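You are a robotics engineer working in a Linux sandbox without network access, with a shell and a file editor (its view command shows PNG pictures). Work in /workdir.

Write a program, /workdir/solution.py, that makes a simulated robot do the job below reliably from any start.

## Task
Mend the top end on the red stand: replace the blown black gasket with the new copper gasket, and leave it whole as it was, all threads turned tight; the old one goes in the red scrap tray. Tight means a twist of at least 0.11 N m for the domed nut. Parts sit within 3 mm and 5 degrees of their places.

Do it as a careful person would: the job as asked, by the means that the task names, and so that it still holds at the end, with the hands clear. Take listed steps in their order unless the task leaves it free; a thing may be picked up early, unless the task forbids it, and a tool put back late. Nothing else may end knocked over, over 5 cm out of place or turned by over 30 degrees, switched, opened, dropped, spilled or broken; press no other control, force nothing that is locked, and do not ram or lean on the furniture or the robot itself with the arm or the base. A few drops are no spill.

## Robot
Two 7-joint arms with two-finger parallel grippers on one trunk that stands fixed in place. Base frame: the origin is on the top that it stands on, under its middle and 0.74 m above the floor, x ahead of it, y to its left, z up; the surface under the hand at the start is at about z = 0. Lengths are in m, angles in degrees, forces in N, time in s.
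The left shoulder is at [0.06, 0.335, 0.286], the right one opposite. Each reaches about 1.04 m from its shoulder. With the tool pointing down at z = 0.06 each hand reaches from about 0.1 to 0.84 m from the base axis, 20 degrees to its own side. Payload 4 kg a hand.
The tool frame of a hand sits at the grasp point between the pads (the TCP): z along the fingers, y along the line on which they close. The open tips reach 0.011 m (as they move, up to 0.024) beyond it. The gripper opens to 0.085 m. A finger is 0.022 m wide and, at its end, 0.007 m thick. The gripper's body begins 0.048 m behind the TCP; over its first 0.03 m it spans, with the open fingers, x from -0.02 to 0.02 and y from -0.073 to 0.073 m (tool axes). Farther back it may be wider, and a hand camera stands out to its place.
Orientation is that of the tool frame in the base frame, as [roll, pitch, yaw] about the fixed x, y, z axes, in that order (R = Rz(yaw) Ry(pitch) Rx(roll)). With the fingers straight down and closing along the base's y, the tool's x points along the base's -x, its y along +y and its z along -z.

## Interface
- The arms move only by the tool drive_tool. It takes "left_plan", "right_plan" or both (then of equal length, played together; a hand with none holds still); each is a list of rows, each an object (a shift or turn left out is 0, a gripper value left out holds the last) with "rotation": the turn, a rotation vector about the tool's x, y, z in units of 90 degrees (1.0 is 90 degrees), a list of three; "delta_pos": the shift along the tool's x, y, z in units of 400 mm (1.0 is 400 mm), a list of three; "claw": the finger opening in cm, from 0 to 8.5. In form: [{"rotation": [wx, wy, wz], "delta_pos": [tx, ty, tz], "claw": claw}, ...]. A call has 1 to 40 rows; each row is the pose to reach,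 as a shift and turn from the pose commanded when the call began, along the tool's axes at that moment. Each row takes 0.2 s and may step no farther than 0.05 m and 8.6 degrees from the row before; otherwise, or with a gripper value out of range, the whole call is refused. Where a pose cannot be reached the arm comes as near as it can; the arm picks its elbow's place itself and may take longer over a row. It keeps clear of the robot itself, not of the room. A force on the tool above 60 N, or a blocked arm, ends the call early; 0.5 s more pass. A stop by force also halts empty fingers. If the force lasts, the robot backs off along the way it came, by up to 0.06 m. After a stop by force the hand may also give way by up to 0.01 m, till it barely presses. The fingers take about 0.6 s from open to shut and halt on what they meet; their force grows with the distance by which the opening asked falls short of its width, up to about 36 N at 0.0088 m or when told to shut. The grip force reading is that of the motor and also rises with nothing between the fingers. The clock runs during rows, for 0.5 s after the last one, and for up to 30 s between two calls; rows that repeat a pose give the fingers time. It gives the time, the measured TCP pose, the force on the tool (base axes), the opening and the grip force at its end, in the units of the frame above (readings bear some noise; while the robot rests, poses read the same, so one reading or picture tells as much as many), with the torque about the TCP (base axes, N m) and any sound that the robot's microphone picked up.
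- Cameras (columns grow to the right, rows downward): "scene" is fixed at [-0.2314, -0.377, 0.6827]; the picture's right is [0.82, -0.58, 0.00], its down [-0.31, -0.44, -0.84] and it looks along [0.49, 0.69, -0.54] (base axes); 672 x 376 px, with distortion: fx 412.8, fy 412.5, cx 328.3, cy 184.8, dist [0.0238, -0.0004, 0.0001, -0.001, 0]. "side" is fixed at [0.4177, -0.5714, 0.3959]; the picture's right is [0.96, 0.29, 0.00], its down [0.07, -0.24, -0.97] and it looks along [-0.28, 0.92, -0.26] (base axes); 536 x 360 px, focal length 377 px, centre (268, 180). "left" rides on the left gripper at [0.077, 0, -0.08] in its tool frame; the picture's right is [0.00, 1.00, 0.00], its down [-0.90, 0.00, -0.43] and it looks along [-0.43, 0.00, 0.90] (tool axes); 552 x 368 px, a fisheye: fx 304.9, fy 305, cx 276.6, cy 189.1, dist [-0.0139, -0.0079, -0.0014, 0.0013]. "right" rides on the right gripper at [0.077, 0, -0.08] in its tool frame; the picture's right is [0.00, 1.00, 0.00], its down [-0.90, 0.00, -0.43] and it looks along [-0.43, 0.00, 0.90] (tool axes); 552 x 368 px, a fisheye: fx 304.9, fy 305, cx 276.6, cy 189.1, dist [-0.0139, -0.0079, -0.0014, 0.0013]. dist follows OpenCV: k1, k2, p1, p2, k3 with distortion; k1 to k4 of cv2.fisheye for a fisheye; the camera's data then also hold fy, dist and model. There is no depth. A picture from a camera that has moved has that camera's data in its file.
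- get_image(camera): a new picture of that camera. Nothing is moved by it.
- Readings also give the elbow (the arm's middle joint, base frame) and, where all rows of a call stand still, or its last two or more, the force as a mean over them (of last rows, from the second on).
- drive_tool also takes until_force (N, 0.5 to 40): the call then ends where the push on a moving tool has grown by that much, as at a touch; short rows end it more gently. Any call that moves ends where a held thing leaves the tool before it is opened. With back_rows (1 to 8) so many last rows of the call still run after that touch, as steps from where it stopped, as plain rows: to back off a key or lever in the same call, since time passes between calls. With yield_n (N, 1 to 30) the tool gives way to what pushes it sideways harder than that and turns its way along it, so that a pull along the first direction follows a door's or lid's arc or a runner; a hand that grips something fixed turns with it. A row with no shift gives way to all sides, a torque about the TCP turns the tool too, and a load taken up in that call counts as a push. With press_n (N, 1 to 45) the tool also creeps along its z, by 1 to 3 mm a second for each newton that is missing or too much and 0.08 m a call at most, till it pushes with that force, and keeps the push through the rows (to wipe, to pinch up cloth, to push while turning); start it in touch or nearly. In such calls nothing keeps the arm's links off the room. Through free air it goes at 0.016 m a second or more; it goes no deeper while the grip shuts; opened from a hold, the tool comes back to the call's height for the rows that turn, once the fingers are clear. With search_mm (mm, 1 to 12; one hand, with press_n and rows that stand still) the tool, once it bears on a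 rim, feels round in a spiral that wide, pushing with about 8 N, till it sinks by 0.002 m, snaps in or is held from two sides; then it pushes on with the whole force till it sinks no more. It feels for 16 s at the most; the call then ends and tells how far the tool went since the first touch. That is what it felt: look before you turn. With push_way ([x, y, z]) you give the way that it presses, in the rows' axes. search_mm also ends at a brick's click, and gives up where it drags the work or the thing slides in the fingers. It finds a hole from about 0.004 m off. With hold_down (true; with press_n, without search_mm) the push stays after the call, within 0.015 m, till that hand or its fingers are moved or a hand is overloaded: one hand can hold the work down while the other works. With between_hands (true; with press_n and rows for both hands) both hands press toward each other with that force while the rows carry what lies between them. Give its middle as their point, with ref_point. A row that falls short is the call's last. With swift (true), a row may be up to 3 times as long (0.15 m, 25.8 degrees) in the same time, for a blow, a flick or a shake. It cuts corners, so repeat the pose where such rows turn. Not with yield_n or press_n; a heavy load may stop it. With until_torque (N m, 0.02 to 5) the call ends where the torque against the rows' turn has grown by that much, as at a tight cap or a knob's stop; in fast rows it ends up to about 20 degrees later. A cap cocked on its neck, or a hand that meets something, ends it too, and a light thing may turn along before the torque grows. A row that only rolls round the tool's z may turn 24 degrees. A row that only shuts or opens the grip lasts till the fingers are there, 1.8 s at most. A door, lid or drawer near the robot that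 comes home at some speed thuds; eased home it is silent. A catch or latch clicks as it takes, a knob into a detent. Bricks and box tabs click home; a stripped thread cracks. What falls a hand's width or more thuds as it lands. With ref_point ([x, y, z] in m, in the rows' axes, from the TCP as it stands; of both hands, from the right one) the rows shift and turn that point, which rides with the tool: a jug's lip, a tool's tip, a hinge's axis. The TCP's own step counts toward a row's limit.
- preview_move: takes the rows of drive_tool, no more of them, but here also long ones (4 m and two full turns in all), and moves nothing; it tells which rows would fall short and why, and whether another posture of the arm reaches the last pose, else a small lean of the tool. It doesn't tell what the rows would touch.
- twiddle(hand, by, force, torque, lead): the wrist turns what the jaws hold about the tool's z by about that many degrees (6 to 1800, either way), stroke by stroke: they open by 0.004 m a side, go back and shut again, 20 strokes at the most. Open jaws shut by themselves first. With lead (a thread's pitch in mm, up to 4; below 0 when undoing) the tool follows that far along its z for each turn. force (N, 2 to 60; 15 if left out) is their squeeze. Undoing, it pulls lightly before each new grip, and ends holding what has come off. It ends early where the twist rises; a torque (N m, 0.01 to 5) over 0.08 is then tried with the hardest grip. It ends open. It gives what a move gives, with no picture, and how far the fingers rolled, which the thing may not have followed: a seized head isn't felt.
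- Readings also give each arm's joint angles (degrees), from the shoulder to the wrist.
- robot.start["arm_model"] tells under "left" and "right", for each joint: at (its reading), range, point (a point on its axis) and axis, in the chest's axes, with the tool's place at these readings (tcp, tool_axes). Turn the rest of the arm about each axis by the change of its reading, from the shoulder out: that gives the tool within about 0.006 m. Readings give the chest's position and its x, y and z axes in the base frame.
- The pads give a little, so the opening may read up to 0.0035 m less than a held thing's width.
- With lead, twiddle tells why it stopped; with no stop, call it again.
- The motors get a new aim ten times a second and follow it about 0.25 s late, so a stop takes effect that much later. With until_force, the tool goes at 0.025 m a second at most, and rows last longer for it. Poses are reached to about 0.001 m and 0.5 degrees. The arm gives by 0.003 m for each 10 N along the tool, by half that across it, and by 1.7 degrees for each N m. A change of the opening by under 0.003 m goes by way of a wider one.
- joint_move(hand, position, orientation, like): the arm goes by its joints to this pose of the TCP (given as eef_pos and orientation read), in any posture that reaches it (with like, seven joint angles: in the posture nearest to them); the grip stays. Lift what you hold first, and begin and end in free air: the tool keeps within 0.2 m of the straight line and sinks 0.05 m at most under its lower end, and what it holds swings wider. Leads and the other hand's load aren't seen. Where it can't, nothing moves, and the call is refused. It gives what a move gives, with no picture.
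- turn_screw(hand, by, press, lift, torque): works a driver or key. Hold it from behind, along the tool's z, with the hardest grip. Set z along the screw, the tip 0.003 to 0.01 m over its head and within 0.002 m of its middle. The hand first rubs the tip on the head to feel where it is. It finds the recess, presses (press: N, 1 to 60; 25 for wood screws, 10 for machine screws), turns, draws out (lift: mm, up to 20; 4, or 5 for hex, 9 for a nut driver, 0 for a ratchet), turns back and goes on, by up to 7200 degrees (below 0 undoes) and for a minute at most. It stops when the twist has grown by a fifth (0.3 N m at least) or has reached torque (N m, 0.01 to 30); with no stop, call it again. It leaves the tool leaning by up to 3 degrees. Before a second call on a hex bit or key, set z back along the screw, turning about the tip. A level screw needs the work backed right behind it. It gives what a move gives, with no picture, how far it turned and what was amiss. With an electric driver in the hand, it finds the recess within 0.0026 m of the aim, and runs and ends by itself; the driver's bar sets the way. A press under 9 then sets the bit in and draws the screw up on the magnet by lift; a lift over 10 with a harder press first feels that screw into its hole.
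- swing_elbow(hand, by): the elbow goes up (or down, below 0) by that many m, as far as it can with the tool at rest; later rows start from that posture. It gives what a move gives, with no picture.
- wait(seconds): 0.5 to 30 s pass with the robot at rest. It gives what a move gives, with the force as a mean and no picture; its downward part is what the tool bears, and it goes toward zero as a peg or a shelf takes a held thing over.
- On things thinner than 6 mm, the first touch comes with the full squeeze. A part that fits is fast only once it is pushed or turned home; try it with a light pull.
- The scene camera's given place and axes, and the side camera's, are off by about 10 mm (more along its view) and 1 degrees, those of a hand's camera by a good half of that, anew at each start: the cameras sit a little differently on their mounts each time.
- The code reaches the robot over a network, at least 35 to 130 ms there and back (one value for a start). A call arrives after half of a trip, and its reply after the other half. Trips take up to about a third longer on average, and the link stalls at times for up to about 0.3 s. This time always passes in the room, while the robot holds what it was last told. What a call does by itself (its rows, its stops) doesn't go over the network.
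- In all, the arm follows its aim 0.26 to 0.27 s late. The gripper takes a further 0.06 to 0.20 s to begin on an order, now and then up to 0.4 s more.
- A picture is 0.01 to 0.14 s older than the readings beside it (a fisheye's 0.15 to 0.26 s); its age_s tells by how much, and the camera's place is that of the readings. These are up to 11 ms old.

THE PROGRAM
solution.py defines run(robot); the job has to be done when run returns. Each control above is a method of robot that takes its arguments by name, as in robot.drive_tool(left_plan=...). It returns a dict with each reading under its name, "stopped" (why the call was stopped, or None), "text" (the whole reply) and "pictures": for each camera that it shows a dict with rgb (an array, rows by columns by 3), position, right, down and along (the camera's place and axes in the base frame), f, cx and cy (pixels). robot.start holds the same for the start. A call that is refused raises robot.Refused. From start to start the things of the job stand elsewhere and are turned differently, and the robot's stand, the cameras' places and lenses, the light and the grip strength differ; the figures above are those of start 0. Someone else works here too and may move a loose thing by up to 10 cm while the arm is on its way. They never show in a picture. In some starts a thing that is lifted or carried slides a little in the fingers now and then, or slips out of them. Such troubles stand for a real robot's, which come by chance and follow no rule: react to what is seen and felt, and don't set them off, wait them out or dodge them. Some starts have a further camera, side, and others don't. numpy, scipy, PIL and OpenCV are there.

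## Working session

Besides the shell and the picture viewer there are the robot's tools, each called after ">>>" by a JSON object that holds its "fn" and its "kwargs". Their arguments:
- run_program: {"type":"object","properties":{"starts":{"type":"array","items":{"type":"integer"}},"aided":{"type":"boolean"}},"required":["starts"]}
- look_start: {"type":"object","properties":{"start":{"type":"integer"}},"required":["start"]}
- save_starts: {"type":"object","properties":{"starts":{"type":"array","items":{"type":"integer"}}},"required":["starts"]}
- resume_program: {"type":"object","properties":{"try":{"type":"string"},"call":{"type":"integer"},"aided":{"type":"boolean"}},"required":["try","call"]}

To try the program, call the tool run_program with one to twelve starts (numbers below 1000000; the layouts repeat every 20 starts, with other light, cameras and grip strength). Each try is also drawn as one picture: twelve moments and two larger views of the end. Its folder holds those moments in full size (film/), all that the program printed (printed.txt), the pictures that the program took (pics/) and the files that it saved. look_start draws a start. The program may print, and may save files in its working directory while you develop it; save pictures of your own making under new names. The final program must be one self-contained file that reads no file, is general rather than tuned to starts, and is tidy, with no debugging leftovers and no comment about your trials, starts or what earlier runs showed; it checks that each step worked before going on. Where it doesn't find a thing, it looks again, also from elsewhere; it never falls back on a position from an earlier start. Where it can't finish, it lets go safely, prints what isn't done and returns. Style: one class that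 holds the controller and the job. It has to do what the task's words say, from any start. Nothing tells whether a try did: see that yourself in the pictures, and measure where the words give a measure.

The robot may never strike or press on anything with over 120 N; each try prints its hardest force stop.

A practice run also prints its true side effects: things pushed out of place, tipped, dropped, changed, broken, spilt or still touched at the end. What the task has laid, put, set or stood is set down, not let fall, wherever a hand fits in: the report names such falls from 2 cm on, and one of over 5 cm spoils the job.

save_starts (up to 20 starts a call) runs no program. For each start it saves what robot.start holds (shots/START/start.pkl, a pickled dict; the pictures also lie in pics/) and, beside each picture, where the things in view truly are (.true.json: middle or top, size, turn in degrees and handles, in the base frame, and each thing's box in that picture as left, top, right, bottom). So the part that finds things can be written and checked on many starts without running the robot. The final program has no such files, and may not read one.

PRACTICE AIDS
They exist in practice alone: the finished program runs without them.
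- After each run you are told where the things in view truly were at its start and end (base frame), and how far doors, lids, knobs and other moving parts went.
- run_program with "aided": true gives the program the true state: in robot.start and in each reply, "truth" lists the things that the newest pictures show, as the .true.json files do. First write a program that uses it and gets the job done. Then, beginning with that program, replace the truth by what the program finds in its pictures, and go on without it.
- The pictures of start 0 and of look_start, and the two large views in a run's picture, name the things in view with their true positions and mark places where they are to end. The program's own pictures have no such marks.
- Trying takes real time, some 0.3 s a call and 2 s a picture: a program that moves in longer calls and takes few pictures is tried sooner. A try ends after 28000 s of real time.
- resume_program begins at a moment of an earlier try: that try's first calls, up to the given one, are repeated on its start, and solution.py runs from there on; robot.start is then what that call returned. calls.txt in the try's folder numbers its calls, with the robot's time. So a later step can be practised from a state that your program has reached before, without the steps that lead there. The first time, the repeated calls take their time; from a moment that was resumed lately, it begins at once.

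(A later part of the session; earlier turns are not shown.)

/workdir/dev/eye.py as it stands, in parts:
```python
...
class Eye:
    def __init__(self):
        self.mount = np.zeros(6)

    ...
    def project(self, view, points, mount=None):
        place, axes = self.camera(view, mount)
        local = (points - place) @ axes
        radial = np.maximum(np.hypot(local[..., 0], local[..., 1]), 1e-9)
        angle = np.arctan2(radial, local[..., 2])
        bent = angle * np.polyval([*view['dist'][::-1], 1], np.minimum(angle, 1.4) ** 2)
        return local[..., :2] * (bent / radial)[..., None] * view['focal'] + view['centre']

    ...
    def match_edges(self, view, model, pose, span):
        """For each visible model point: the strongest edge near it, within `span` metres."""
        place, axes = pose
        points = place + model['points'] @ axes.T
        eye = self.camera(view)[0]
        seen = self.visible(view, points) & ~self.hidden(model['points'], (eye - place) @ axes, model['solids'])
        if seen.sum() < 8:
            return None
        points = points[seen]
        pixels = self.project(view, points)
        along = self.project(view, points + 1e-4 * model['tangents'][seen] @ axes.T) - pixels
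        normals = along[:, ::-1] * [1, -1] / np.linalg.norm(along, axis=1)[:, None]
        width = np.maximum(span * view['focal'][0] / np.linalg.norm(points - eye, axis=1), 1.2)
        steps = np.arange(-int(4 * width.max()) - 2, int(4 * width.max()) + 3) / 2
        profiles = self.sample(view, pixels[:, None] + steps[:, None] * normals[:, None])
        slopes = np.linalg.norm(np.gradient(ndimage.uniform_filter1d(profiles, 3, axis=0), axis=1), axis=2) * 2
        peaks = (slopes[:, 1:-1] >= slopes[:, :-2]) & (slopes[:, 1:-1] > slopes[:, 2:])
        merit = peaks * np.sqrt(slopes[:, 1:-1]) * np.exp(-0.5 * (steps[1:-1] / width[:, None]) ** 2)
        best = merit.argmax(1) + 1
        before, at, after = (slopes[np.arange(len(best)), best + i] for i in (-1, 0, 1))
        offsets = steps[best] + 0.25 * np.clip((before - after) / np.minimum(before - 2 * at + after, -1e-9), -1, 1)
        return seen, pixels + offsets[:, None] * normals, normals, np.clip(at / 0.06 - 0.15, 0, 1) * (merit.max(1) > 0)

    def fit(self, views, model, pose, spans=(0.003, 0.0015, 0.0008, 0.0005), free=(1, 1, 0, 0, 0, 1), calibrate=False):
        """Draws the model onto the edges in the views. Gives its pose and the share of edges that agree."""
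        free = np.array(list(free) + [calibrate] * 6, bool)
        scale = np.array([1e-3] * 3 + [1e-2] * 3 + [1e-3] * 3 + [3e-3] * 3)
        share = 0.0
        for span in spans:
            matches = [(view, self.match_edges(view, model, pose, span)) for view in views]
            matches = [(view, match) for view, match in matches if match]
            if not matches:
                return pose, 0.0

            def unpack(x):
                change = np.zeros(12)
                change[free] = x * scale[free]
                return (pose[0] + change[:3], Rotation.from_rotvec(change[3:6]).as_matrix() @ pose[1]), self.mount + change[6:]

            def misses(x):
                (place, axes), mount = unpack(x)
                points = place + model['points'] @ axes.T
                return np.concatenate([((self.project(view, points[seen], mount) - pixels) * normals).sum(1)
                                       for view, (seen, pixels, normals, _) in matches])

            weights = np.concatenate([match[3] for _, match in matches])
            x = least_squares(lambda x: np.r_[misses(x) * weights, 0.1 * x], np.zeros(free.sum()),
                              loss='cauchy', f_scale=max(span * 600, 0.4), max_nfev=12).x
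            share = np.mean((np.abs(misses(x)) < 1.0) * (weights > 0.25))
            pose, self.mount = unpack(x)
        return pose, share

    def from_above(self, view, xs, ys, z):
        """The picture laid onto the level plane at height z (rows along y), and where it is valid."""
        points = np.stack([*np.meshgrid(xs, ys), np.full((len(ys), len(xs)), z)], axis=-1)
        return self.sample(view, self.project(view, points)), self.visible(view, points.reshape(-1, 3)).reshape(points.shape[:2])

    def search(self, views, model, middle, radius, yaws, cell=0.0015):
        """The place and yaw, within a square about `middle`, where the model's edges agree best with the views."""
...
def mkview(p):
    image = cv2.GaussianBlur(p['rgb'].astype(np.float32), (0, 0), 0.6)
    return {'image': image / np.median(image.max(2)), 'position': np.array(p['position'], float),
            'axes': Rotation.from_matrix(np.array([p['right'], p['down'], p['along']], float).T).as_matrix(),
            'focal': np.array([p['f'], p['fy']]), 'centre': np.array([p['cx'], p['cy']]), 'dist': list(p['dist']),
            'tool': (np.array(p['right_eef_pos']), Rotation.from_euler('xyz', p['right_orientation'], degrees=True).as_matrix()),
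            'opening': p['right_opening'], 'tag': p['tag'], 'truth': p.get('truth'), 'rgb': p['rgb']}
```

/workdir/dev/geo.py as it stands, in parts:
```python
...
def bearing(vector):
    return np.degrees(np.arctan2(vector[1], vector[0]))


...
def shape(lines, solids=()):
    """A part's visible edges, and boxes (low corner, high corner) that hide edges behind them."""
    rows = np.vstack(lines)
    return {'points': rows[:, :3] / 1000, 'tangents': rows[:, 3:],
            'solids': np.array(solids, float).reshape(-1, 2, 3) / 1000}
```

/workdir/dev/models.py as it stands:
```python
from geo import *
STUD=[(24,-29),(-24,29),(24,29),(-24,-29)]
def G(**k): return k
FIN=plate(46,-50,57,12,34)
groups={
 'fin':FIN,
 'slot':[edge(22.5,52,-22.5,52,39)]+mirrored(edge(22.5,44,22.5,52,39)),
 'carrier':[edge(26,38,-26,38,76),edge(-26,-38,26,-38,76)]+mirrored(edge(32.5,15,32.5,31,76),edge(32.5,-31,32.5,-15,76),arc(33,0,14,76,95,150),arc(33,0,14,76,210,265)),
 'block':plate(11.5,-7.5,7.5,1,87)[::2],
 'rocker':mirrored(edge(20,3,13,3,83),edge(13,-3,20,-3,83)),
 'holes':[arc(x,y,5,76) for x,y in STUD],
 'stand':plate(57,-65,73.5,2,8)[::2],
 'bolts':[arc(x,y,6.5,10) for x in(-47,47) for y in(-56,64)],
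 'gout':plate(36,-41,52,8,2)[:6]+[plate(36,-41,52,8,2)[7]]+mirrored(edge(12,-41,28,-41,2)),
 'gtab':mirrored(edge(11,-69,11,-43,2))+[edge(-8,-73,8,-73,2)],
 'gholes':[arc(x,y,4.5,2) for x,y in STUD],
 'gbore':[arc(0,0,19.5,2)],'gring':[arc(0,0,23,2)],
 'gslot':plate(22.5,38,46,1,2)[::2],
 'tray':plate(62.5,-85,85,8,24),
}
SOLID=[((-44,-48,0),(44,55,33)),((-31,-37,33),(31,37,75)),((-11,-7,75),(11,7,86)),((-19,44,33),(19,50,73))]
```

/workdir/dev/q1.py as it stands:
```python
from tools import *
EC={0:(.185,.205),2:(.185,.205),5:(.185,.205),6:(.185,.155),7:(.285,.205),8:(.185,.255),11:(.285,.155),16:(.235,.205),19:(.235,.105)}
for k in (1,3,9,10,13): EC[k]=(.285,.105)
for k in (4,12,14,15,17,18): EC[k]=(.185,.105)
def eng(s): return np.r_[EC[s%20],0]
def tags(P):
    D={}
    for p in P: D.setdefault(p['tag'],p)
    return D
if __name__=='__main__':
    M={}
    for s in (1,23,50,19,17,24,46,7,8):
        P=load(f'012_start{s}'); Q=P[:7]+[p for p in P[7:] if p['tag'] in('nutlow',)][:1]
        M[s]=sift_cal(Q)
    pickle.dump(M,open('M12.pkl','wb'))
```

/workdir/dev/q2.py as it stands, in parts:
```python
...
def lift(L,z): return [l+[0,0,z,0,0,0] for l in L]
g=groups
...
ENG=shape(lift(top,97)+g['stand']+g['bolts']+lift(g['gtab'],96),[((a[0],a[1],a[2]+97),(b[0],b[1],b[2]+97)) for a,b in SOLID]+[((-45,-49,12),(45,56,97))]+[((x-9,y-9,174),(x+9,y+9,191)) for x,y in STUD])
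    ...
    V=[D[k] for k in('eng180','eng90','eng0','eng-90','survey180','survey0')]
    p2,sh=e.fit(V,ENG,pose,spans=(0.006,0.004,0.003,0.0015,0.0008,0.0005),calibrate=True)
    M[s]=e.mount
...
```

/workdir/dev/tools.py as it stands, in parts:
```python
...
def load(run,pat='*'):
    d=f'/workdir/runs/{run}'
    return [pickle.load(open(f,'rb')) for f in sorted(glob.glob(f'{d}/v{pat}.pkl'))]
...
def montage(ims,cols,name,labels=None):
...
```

```bash
cd /workdir/dev; cat > v1.py <<'E'
from q1 import *
D=tags(load('012_start1'))
print(list(D))
montage([D[k]['rgb'] for k in ('survey180','survey0','eng180','eng90','eng0','eng-90')],3,'a',['survey180','survey0','eng180','eng90','eng0','eng-90'])
E
python3 v1.py; cat mock.py lg.sh; cat ../layouts.txt | head -30
```

```text
['survey180', 'eng180', 'eng90', 'eng0', 'survey0', 'eng-90', 'abovenut', 'nutheld', 'nutlow', 'nutset', 'stack_above', 'stack_open', 'stack_grip', 'lift12', 'lift100', 'stacklow', 'stackset', 'cyl0', 'cyl-90', 'old_above', 'old_near', 'old_open', 'old_grip', 'old_up15', 'old_up', 'old_tray', 'old_left', 'new_above', 'new_grip', 'new_up', 'new_over', 'new_in', 'new_mid', 'new_down', 'new_left', 'new_above2', 'parked', 'regrip', 'reup', 'stackover', 'stackin', 'stackmid', 'stackhome', 'nutabove', 'nutgrip', 'overstud', 'onstud', 'on', 'seated', 'done', 'end']
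import pickle,sys,json,os,glob,numpy as np,importlib.util
from scipy.spatial.transform import Rotation as Rot
class R:
    class Refused(Exception): pass
    def __init__(s,n):
        s.start=pickle.load(open(f'/workdir/shots/{n}/start.pkl','rb')); s.l={k:v for k,v in s.start.items() if k not in('pictures',)}
        tr={}
        for f in glob.glob(f'/workdir/shots/{n}/pics/*.true.json'):
            for x in json.load(open(f))['things']: tr[x['name']+str(x.get('centre'))]=x
        s.start['truth']=list(tr.values()); s.l['stopped']=None; s.l['text']=''; s.rows=0
    def drive_tool(s,right_plan=None,left_plan=None,**kw):
        if right_plan:
            assert len(right_plan)<=40
            p=np.zeros(3);Q=Rot.identity()
            for r in right_plan:
                q=np.array(r['delta_pos'])*.4;W=Rot.from_rotvec(np.array(r['rotation'])*90,degrees=True); w=(Q.inv()*W).as_rotvec(degrees=True)
                assert np.linalg.norm(q-p)<=0.05 and (np.linalg.norm(w)<=8.6 or (np.hypot(*w[:2])<0.01 and abs(w[2])<=24 and np.linalg.norm(q-p)<0.002)),(q-p,w)
                p,Q=q,W; s.rows+=1
                if 'claw' in r: s.l['right_opening']=r['claw']/100
            R0=Rot.from_euler('xyz',s.l['right_orientation'],degrees=True)
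            s.l['right_eef_pos']=(s.l['right_eef_pos']+R0.apply(p)).tolist(); s.l['right_orientation']=(R0*Q).as_euler('xyz',degrees=True).tolist()
        return s.l
    def joint_move(s,**k): return s.l
    def wait(s,**k): return s.l
    def twiddle(s,**k): return s.l
    def preview_move(s,**k): return {}
    def get_image(s,camera): return {'pictures':{camera:{}},'truth':s.start['truth']}
if __name__=='__main__':
    spec=importlib.util.spec_from_file_location('sol','/workdir/solution.py');m=importlib.util.module_from_spec(spec);spec.loader.exec_module(m)
    os.makedirs('/tmp/mock',exist_ok=True);os.chdir('/tmp/mock'); m.held=lambda d,w:True; m.near=lambda t,n,p:{'centre':p}
    for n in sys.argv[1:]:
        r=R(int(n)); m.run(r); L=open('log.txt').read().split('\n'); print(n,r.rows*0.2,[l[l.index('['):][:-14] for l in L if 'spot' in l]); print('\n'.join(L[-6:])[-400:] if 'Trace' in ''.join(L) else '')
#!/bin/bash
# lg.sh run start from-pattern count
sed -n "/$3/,\$p" /workdir/runs/$1_start$2/log.txt | head -${4:-40} | sed -E 's/, /,/g; s/ J \[[^]]*\]//; s/stopped in row [0-9]+ \(right hand\): the /STOP /; s/   T //; s/finned cylinder //; s/rocker //' | cut -c1-${5:-175}
--- 0 [0.3706, 0.4808, 0.4424] [-180.0, 0.0, -180.0] [0.3694, 0.0716, 0.3462] [180.0, 0.0, 180.0] ['scene', 'right', 'left', 'side'] [-0.0001, 0.0001, 0.2858] [-0.2314 -0.377   0.6827]
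    black starter ratchet (0.25, -0.15, 0.005) [0.039, 0.039, 0.009] -90.0
    blown black gasket (0.185, 0.195, 0.097) [0.125, 0.071, 0.002] -90.0
    camshaft (0.185, 0.215, 0.151) [0.072, 0.04, 0.04] -90.0
    domed nut (0.161, 0.176, 0.182) [0.017, 0.017, 0.018] -90.0
    domed nut (0.161, 0.234, 0.182) [0.017, 0.017, 0.018] -90.0
    domed nut (0.209, 0.176, 0.182) [0.017, 0.017, 0.018] -90.0
    domed nut (0.209, 0.234, 0.182) [0.017, 0.017, 0.018] -90.0
    finned cylinder head (0.184, 0.208, 0.129) [0.107, 0.094, 0.063] -90.0
    long steel sleeve (0.175, -0.155, 0.02) [0.02, 0.02, 0.04] -90.0
    new copper gasket (0.328, 0.023, 0.021) [0.125, 0.071, 0.002] -78.0
    ramp plate (0.35, -0.15, 0.007) [0.08, 0.08, 0.014] -90.0
    red scrap tray (0.172, 0.015, 0.012) [0.17, 0.125, 0.024] -90.0
    rocker carrier (0.185, 0.205, 0.162) [0.076, 0.066, 0.049] -90.0
    scrap tray (0.172, 0.015, 0.004) [0.164, 0.119] -90.0
    top end leaflet (0.511, 0.147, 0.133) [0.42, 0.193, 0.265] -94.0
    wooden gasket rest (0.325, 0.038, 0.01) [0.1, 0.09, 0.02] -78.0
--- 1 [0.3084, 0.2157, 0.4572] [180.0, 0.0, -180.0] [0.3716, -0.0576, 0.4605] [-180.0, 0.0, -179.9] ['scene', 'right', 'left', 'side'] [-0.0001, -0.0, 0.2858] [ 0.1442 -0.601   0.703 ]
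    blown black gasket (0.285, 0.095, 0.097) [0.125, 0.071, 0.002] -90.0
    camshaft (0.285, 0.115, 0.151) [0.072, 0.04, 0.04] -90.0
    domed nut (0.261, 0.076, 0.182) [0.017, 0.017, 0.018] -90.0
    domed nut (0.261, 0.134, 0.182) [0.017, 0.017, 0.018] -90.0
    domed nut (0.309, 0.076, 0.182) [0.017, 0.017, 0.018] -90.0
    domed nut (0.309, 0.134, 0.182) [0.017, 0.017, 0.018] -90.0
    finned cylinder head (0.284, 0.109, 0.129) [0.107, 0.094, 0.063] -90.0
    new copper gasket (0.415, -0.07, 0.021) [0.125, 0.071, 0.002] -90.0
    rocker carrier (0.285, 0.105, 0.162) [0.076, 0.066, 0.049] -90.0
    scrap tray (0.281, -0.058, 0.004) [0.164, 0.119] -99.0
    top end leaflet (0.596, 0.035, 0.133) [0.42, 0.193, 0.265] -86.0
--- 2 [0.3976, 0.4845, 0.4144] [180.0, 0.1, 180.0] [0.4589, 0.0305, 0.3706] [180.0, 0.0, 180.0] ['scene', 'right', 'left', 'side'] [-0.0, -0.0001, 0.2858] [-0.1045  0.1007  1.0065]
```

View /workdir/pics/a.png

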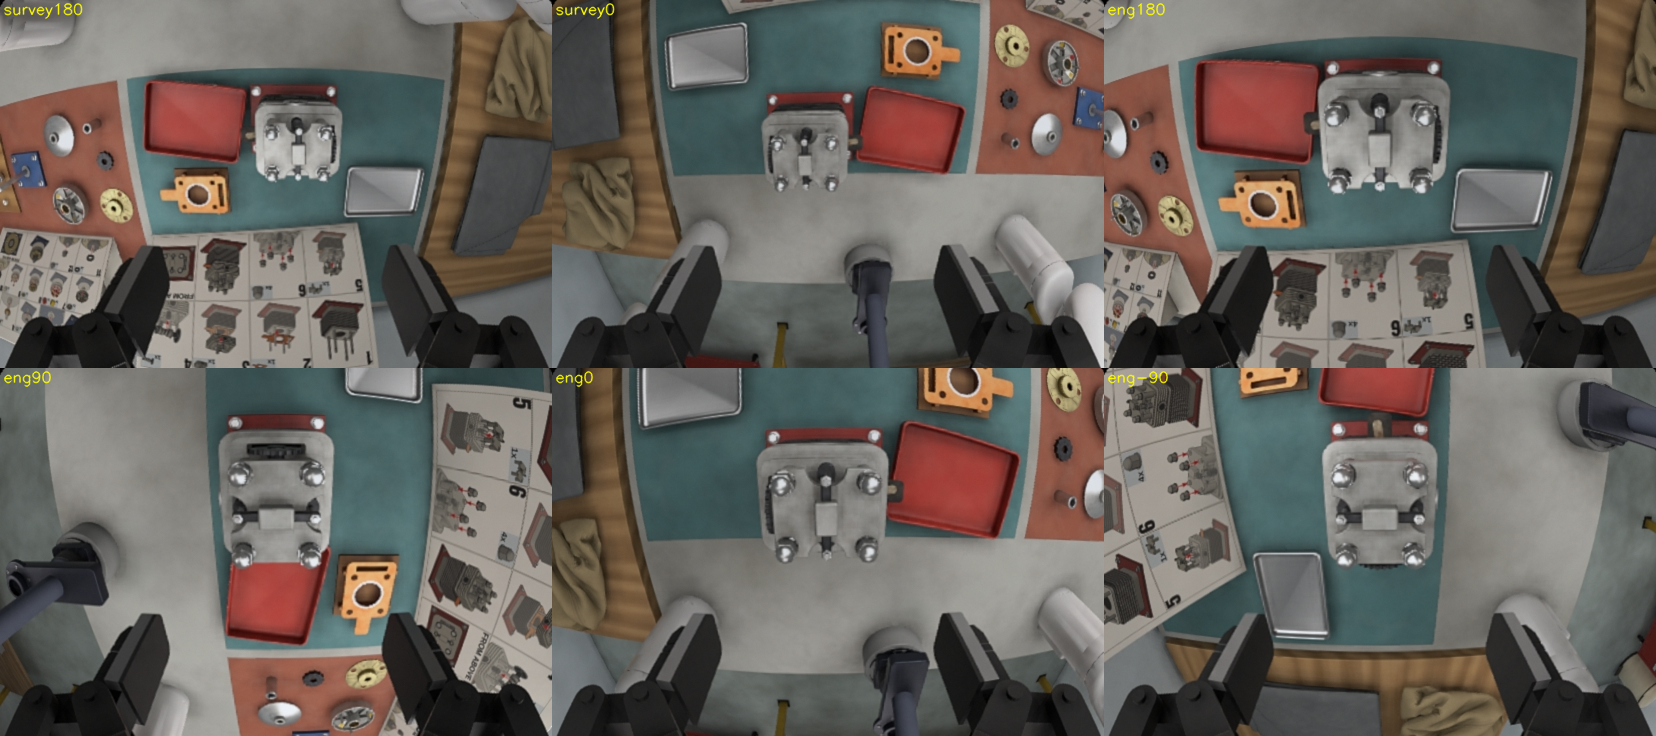

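View /workdir/start0/pics/000_scene.png

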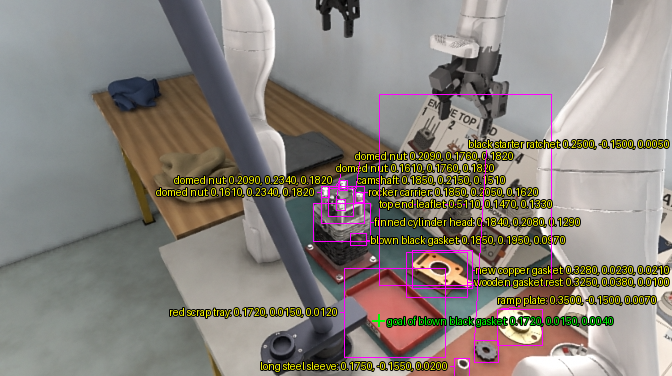

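```bash
cd /workdir/dev; python3 - <<'E'
s=open('eye.py').read()
a=s.index('    def fit(self'); b=s.index('    def from_above')
s=s[:a]+'''    def adjust(self, matches, model, pose, free, tolerance):
        """Moves the pose (and, with twelve freedoms, the camera's mount) so that the model meets the matched edges."""
        free = np.array(list(free) + [0] * (12 - len(free)), bool)
        scale = np.array([1e-3] * 3 + [1e-2] * 3 + [1e-3] * 3 + [3e-3] * 3)

        def unpack(x):
            change = np.zeros(12)
            change[free] = x * scale[free]
            return (pose[0] + change[:3], Rotation.from_rotvec(change[3:6]).as_matrix() @ pose[1]), self.mount + change[6:]

        def misses(x):
            (place, axes), mount = unpack(x)
            points = place + model['points'] @ axes.T
            return np.concatenate([((self.project(view, points[seen], mount) - pixels) * normals).sum(1)
                                   for view, seen, pixels, normals, _ in matches])

        weights = np.concatenate([match[4] for match in matches])
        x = least_squares(lambda x: np.r_[misses(x) * weights, 0.1 * x], np.zeros(free.sum()),
                          loss='cauchy', f_scale=tolerance, max_nfev=15).x
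        share = np.mean((np.abs(misses(x)) < 1.0) * (weights > 0.25))
        pose, self.mount = unpack(x)
        return pose, share

    def fit(self, views, model, pose, spans=(0.003, 0.0015, 0.0008, 0.0005), free=(1, 1, 0, 0, 0, 1)):
        """Draws the model onto the edges in the views. Gives its pose and the share of edges that agree."""
        share = 0.0
        for span in spans:
            matches = list(filter(None, (self.match_edges(view, model, pose, span) for view in views)))
            if not matches:
                return pose, 0.0
            pose, share = self.adjust(matches, model, pose, free, max(span * 600, 0.4))
        return pose, share

    def calibrate(self, views, model, pose):
        """Fits the model and the camera's mount together, from views on several sides."""
        matches = []
        for view in views:
            own, _ = self.search([view], model, pose[0], 0.026, bearing(pose[1][:, 0]) + np.array([-4, 0, 4]))
            own, share = self.fit([view], model, own, free=(1, 1, 1, 0, 0, 1)); self.dbg.append((((own[0]-pose[0])*1000).round().tolist(),round(share,2)))
            matches.append(self.match_edges(view, model, own, 0.0006))
        free = (1, 1, 0, 0, 0, 1) + (1,) * 6
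        for tolerance in (10, 2):
            pose, _ = self.adjust(list(filter(None, matches)), model, pose, free, tolerance)
        return self.fit(views, model, pose, (0.0012, 0.0008, 0.0005, 0.0005), free)

'''+s[b:]
s=s.replace("return seen, pixels + offsets","return view, seen, pixels + offsets").replace("self.mount = np.zeros(6)","self.mount = np.zeros(6); self.dbg=[]")
open('eye.py','w').write(s)
s=open('q2.py').read()
s=s.replace("e.fit(V,ENG,pose,spans=(0.006,0.004,0.003,0.0015,0.0008,0.0005),calibrate=True)","e.calibrate(V,ENG,pose)")
open('q2.py','w').write(s)
E
time python3 q2.py
```

```text
1 [-5. -1.  0.] 0.0 0.42 | [-0.31  0.07  0.  ] -0.22 0.81 [ 0.3 -0.1  4.5] [-0.46  0.1   0.52] 2.4 4.4
23 [ 7. -1.  0.] 0.0 0.4 | [ 1.29 -0.05  0.  ] 0.62 0.82 [-1.3 -5.7 -5.8] [-0.33  0.33 -1.22] 2.5 4.7
50 [-5. -5.  0.] 0.0 0.41 | [0.18 0.7  0.  ] 0.24 0.74 [ 2.7 -0.9  0.9] [-0.8   0.5   0.24] 2.4 4.7
19 [-1.  3.  0.] 0.0 0.47 | [ 0.48 -0.33  0.  ] 0.24 0.73 [-5.4  0.8  3.2] [-0.13  0.42 -0.05] 2.7 5.0
17 [-7.  3.  0.] 0.0 0.45 | [0.39 0.51 0.  ] 0.26 0.8 [-3.1  5.   3.1] [-0.21 -0.03  0.45] 2.6 4.9
24 [-3.  3.  0.] 0.0 0.47 | [-0.34  0.34  0.  ] -0.22 0.76 [-1.6 -2.6  0.6] [-0.73 -0.2   0.23] 2.6 4.9
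46 [-5. -9.  0.] 0.0 0.49 | [-0.84 -0.48  0.  ] 0.39 0.77 [ 6.2  6.3 -8.7] [-0.45  0.04 -0.06] 2.6 4.9
7 [1. 1. 0.] 0.0 0.4 | [-0.54 -0.9   0.  ] 0.01 0.78 [-0.4 -0.3 -6.8] [-0.17 -0.44 -0.49] 2.6 4.9
8 [-5.  1.  0.] 0.0 0.46 | [-0.64 -0.47  0.  ] 0.12 0.76 [-3.6  1.5 -1.4] [-0.43  0.    0.14] 2.7 5.0
9 [11.  7.  0.] 0.0 0.43 | [ 0.04 -0.8   0.  ] -0.24 0.8 [-5.6 -7.3 -4.5] [ 0.28 -0.3  -0.09] 2.7 4.9
15 [ 7. -1.  0.] 0.0 0.43 | [ 0.69 -0.15  0.  ] -0.11 0.72 [ 1.  -8.5  9.7] [0.46 0.28 0.24] 2.6 4.9
11 [-3.  7.  0.] 0.0 0.4 | [0.52 0.35 0.  ] 0.3 0.77 [-2.6 -2.5 -6.9] [-0.99 -0.75  0.1 ] 2.7 5.1
0 [1. 1. 0.] 0.0 0.48 | [ 0.66 -0.2   0.  ] 0.12 0.79 [-1.6 -2.5 -5.7] [-0.56 -0.29  0.1 ] 2.7 5.0
real	1m4.610s
user	1m8.890s
sys	0m0.668s
```

```bash
cd /workdir/dev; cat > q3.py <<'E'
from q2 import *
def overlay(e,v,model,pose,half=100,zoom=4,centre=None,gamma=0.8,match=False):
    place,axes=pose; P=place+model['points']@axes.T
    c=e.project(v,P.mean(0) if centre is None else np.array(centre))
    M=np.array([[zoom,0,-(c[0]-half)*zoom],[0,zoom,-(c[1]-half)*zoom]],float)
    im=cv2.warpAffine(v['rgb'],M,(int(2*half*zoom),)*2,flags=cv2.INTER_CUBIC); im=(255*(im/255.)**gamma).astype(np.uint8)
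    m=e.match_edges(v,model,pose,0.0005)
    if m:
        for u,w in zip(e.project(v,P[m[1]]),m[4]):
            q=(M@np.r_[u,1]*16).astype(int); cv2.circle(im,tuple(map(int,q)),16,(0,255,0) if w>0.25 else (255,0,255),-1,cv2.LINE_AA,4)
    return im
def linecal(items,lines,solids,names=None):
    """items: (eye,view,pose). per line offset (normal, z) in mm"""
    model=shape(lines,solids); idx=np.concatenate([[i]*len(l) for i,l in enumerate(lines)])
    N=np.c_[model['tangents'][:,1],-model['tangents'][:,0],0*idx]
    A=[];B=[];W=[];I=[]
    for e,v,pose in items:
        m=e.match_edges(v,model,pose,0.001)
        if not m: continue
        _,seen,px,nr,w=m; P=pose[0]+model['points'][seen]@pose[1].T; p0=e.project(v,P)
        A.append(np.c_[((e.project(v,P+1e-3*N[seen]@pose[1].T)-p0)*nr).sum(1),((e.project(v,P+up(1e-3))-p0)*nr).sum(1)]);B.append(((px-p0)*nr).sum(1));W.append(w);I.append(idx[seen])
    A,B,W,I=map(np.concatenate,(A,B,W,I))
    for i,l in enumerate(lines):
        k=I==i
        if k.sum()<10: print(i,'none'); continue
        x=least_squares(lambda x:np.r_[(A[k]@x-B[k])*W[k],0.2*x],[0,0],loss='cauchy',f_scale=0.5).x
        r=A[k]@x-B[k]
        print(i,l[0,:3].round(1).tolist(),l[-1,:2].round(1).tolist(),'n',k.sum(),'out %.2f dz %.2f'%tuple(x),'w %.2f in %.2f'%(W[k].mean(),np.mean((abs(r)<0.6)&(W[k]>.25))))
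RUNS=[('012',s) for s in (1,23,50,19,17,24,46,7,8)]+[('008',s) for s in (9,15,11,0)]
def setup(run,s,pat='00*'):
    D={k:mkview(p) for k,p in tags(load(f'{run}_start{s}',pat)).items()}; e=Eye(); e.mount=pickle.load(open('M12.pkl','rb'))[s]
    return D,e
if __name__=='__main__':
    items=[];ims=[]
    for run,s in RUNS:
        D,e=setup(run,s); V=[D[k] for k in('eng180','eng90','eng0','eng-90')]
        pose,sh=e.fit(V,ENG,(eng(s),np.eye(3)))
        items+=[(e,v,pose) for v in V]
        if s in(1,): ims+=[overlay(e,v,ENG,pose,90,4.5) for v in V]
    montage(ims,2,'a')
    linecal(items,lift(top,97)+g['stand']+g['bolts']+lift(g['gtab'],96),ENG['solids']*1000)
E
python3 q3.py
```

```text
0 [46.0, -37.2, 131.0] [46.0, 44.2] n 2145 out 0.87 dz -3.68 w 0.99 in 0.79
1 [46.0, 45.6, 131.0] [34.6, 57.0] n 601 out -1.04 dz 2.70 w 1.00 in 0.86
2 [33.2, 57.0, 131.0] [-33.2, 57.0] n 967 out -0.05 dz 1.33 w 1.00 in 0.82
3 [-34.6, 57.0, 131.0] [-46.0, 45.6] n 593 out -0.71 dz 1.72 w 0.99 in 0.85
4 [-46.0, 44.2, 131.0] [-46.0, -37.2] n 2145 out -0.08 dz 2.56 w 0.98 in 0.71
5 [-46.0, -38.6, 131.0] [-34.6, -50.0] n 537 out -0.91 dz 2.38 w 0.99 in 0.74
6 [-33.2, -50.0, 131.0] [33.2, -50.0] n 1545 out -0.21 dz 1.54 w 1.00 in 0.77
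7 [34.6, -50.0, 131.0] [46.0, -38.6] n 538 out -0.97 dz 2.25 w 1.00 in 0.86
8 [21.8, 52.0, 136.0] [-21.8, 52.0] n 490 out -0.11 dz 0.77 w 0.84 in 0.64
9 [22.5, 44.8, 136.0] [22.5, 51.2] n 99 out -0.37 dz 2.22 w 0.82 in 0.63
10 [-22.5, 44.8, 136.0] [-22.5, 51.2] n 99 out 0.22 dz -0.03 w 0.84 in 0.62
11 [25.2, 38.0, 173.0] [-25.2, 38.0] n 1131 out -0.04 dz -0.46 w 1.00 in 0.85
12 [-25.2, -38.0, 173.0] [25.2, -38.0] n 1131 out -0.12 dz -0.22 w 0.93 in 0.62
13 [32.5, 15.8, 173.0] [32.5, 30.2] n 119 out 0.50 dz -0.78 w 0.95 in 0.68
14 [32.5, -30.2, 173.0] [32.5, -15.8] n 119 out 0.28 dz -0.58 w 0.92 in 0.59
15 [31.2, 13.9, 173.0] [21.2, 7.5] n 572 out -0.39 dz -0.60 w 0.98 in 0.65
16 [21.2, -7.5, 173.0] [31.2, -13.9] n 572 out -0.32 dz -0.34 w 0.99 in 0.71
17 [-32.5, 15.8, 173.0] [-32.5, 30.2] n 119 out 0.26 dz -0.67 w 0.88 in 0.56
18 [-32.5, -30.2, 173.0] [-32.5, -15.8] n 119 out 0.48 dz -0.90 w 0.88 in 0.61
19 [-31.2, 13.9, 173.0] [-21.2, 7.5] n 572 out -0.18 dz -0.39 w 0.98 in 0.60
20 [-21.2, -7.5, 173.0] [-31.2, -13.9] n 572 out -0.36 dz -0.57 w 0.99 in 0.74
21 [11.5, -5.7, 184.0] [11.5, 5.7] n 416 out 0.28 dz -0.75 w 0.99 in 0.84
22 [9.8, 7.5, 184.0] [-9.8, 7.5] n 728 out -0.38 dz -1.54 w 1.00 in 0.87
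23 [-11.5, 5.7, 184.0] [-11.5, -5.7] n 416 out 0.10 dz -0.12 w 1.00 in 0.64
24 [-9.8, -7.5, 184.0] [9.8, -7.5] n 728 out -0.44 dz -1.25 w 0.99 in 0.61
25 [19.1, 3.0, 180.0] [13.9, 3.0] n 208 out 0.39 dz 1.30 w 0.99 in 0.58
26 [13.9, -3.0, 180.0] [19.1, -3.0] n 208 out 0.35 dz -0.23 w 0.99 in 0.66
27 [-19.1, 3.0, 180.0] [-13.9, 3.0] n 208 out 0.67 dz -0.07 w 0.98 in 0.53
28 [-13.9, -3.0, 180.0] [-19.1, -3.0] n 208 out 0.46 dz -1.00 w 1.00 in 0.70
29 [57.0, -62.2, 8.0] [57.0, 70.7] n 1487 out -0.22 dz -7.66 w 0.99 in 0.68
30 [54.2, 73.5, 8.0] [-54.2, 73.5] n 1266 out -0.16 dz 5.20 w 0.99 in 0.75
31 [-57.0, 70.7, 8.0] [-57.0, -62.2] n 1487 out 0.25 dz -5.69 w 1.00 in 0.61
32 [-54.2, -65.0, 8.0] [54.2, -65.0] n 1283 out 0.17 dz 3.85 w 0.92 in 0.67
33 [-40.5, -55.4, 10.0] [-40.5, -56.6] n 787 out 0.51 dz -3.70 w 1.00 in 0.43
34 [-40.5, 64.6, 10.0] [-40.5, 63.4] n 785 out 0.40 dz -3.58 w 1.00 in 0.52
35 [53.5, -55.4, 10.0] [53.5, -56.6] n 785 out 1.13 dz 0.20 w 0.99 in 0.55
36 [53.5, 64.6, 10.0] [53.5, 63.4] n 788 out 0.52 dz -3.34 w 1.00 in 0.47
37 [11.0, -68.2, 98.0] [11.0, -43.8] n 398 out -0.21 dz -0.36 w 0.95 in 0.86
38 [-11.0, -68.2, 98.0] [-11.0, -43.8] n 402 out 0.12 dz -0.50 w 0.96 in 0.86
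39 [-7.2, -73.0, 98.0] [7.2, -73.0] n 410 out -0.59 dz 0.96 w 0.88 in 0.73
```

View /workdir/pics/a.png

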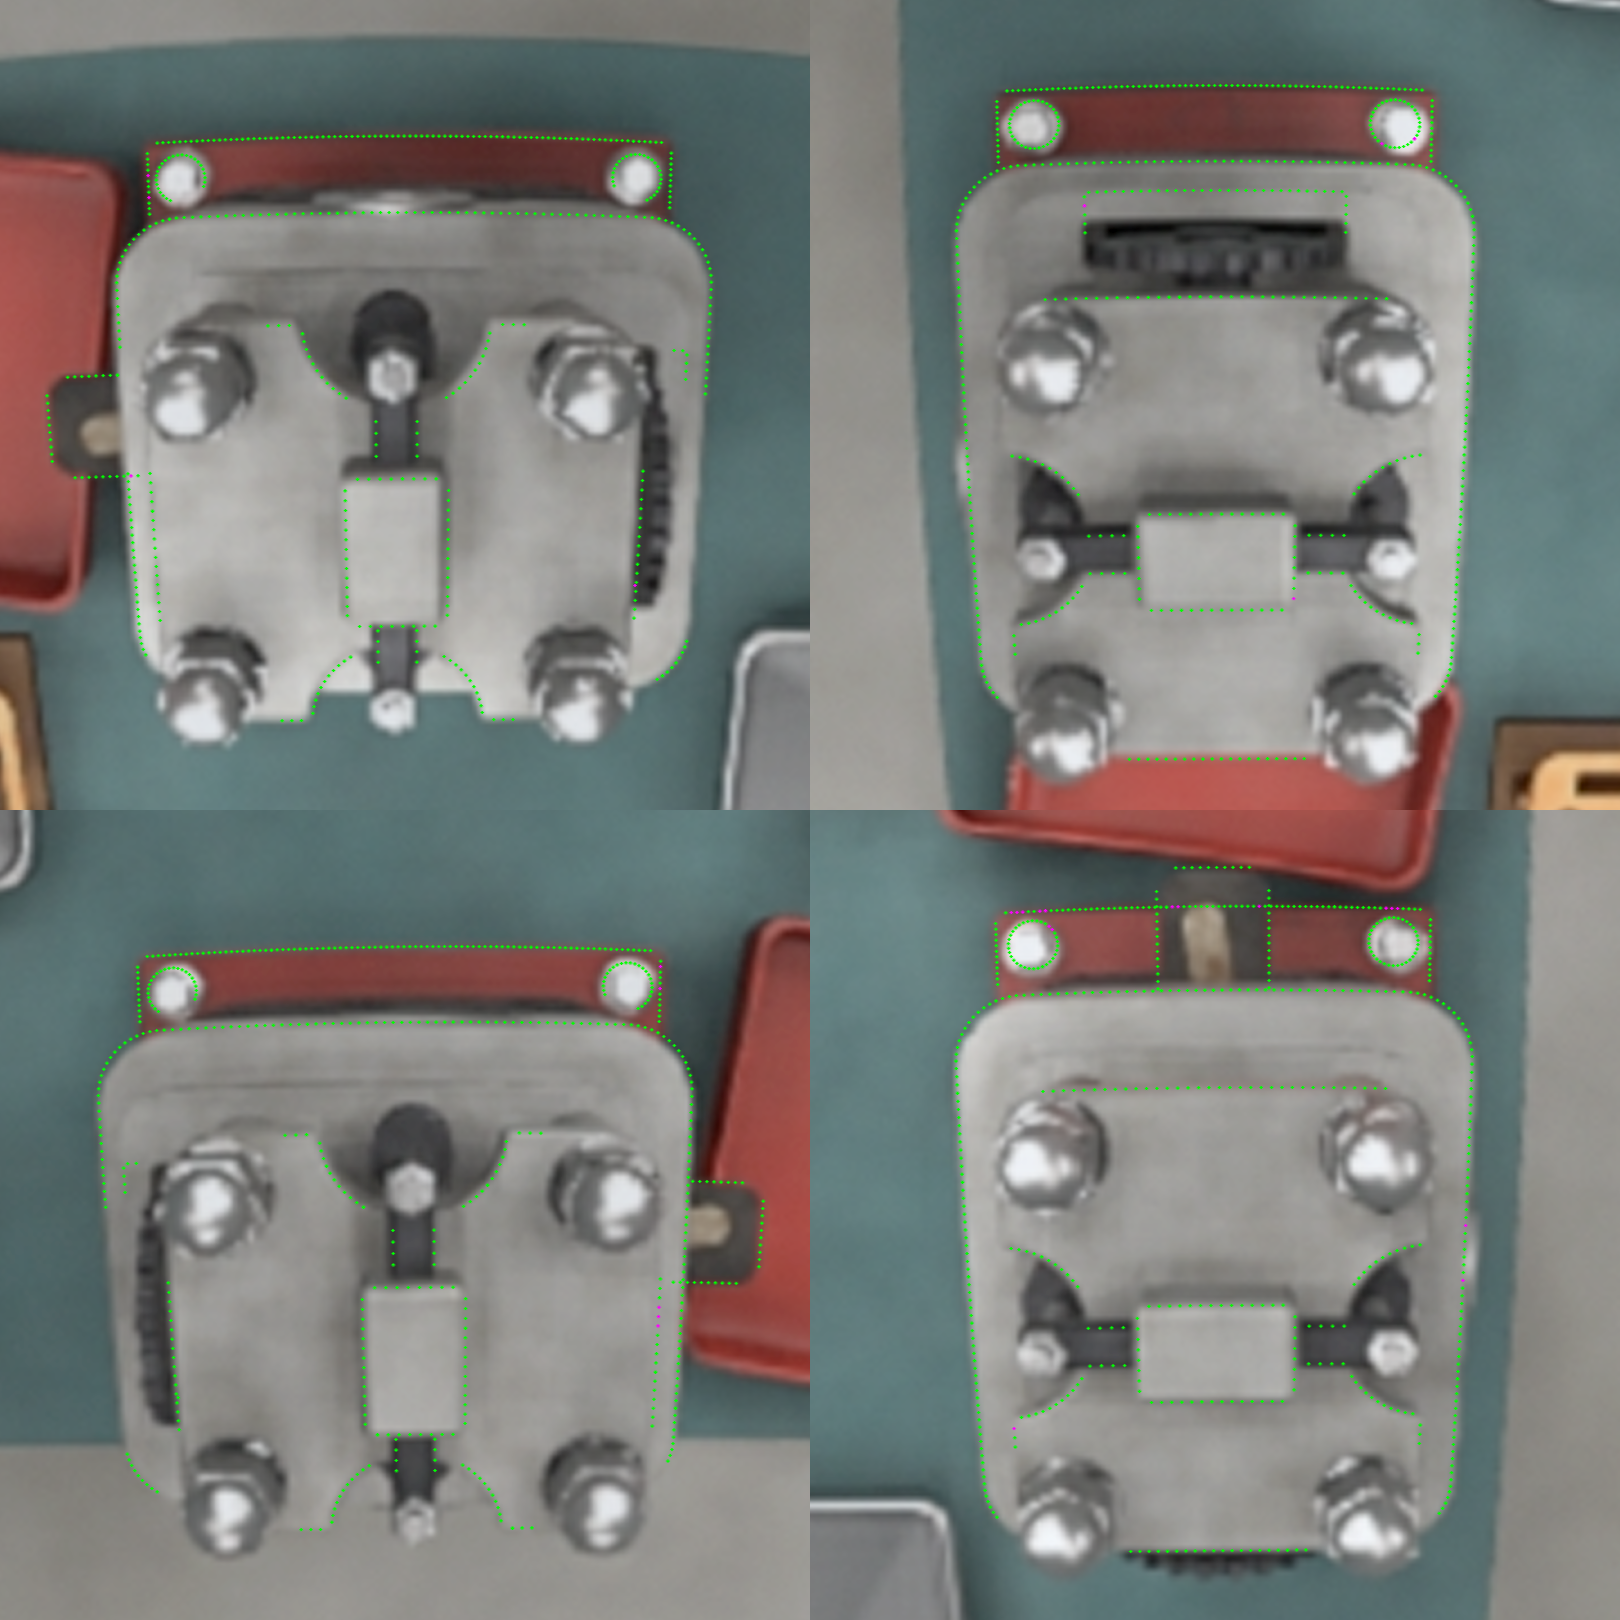

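```bash
cd /workdir/dev; cat > v1.py <<'E'
from q1 import *
D=tags(load('012_start23'))
K=['stack_above','stack_grip','lift100','stackset','parked','stackover','cyl0','old_above','old_grip','old_up','old_tray','old_left']
montage([D[k]['rgb'] for k in K],3,'a',K)
E
python3 v1.py
```

```text
(no output)
```

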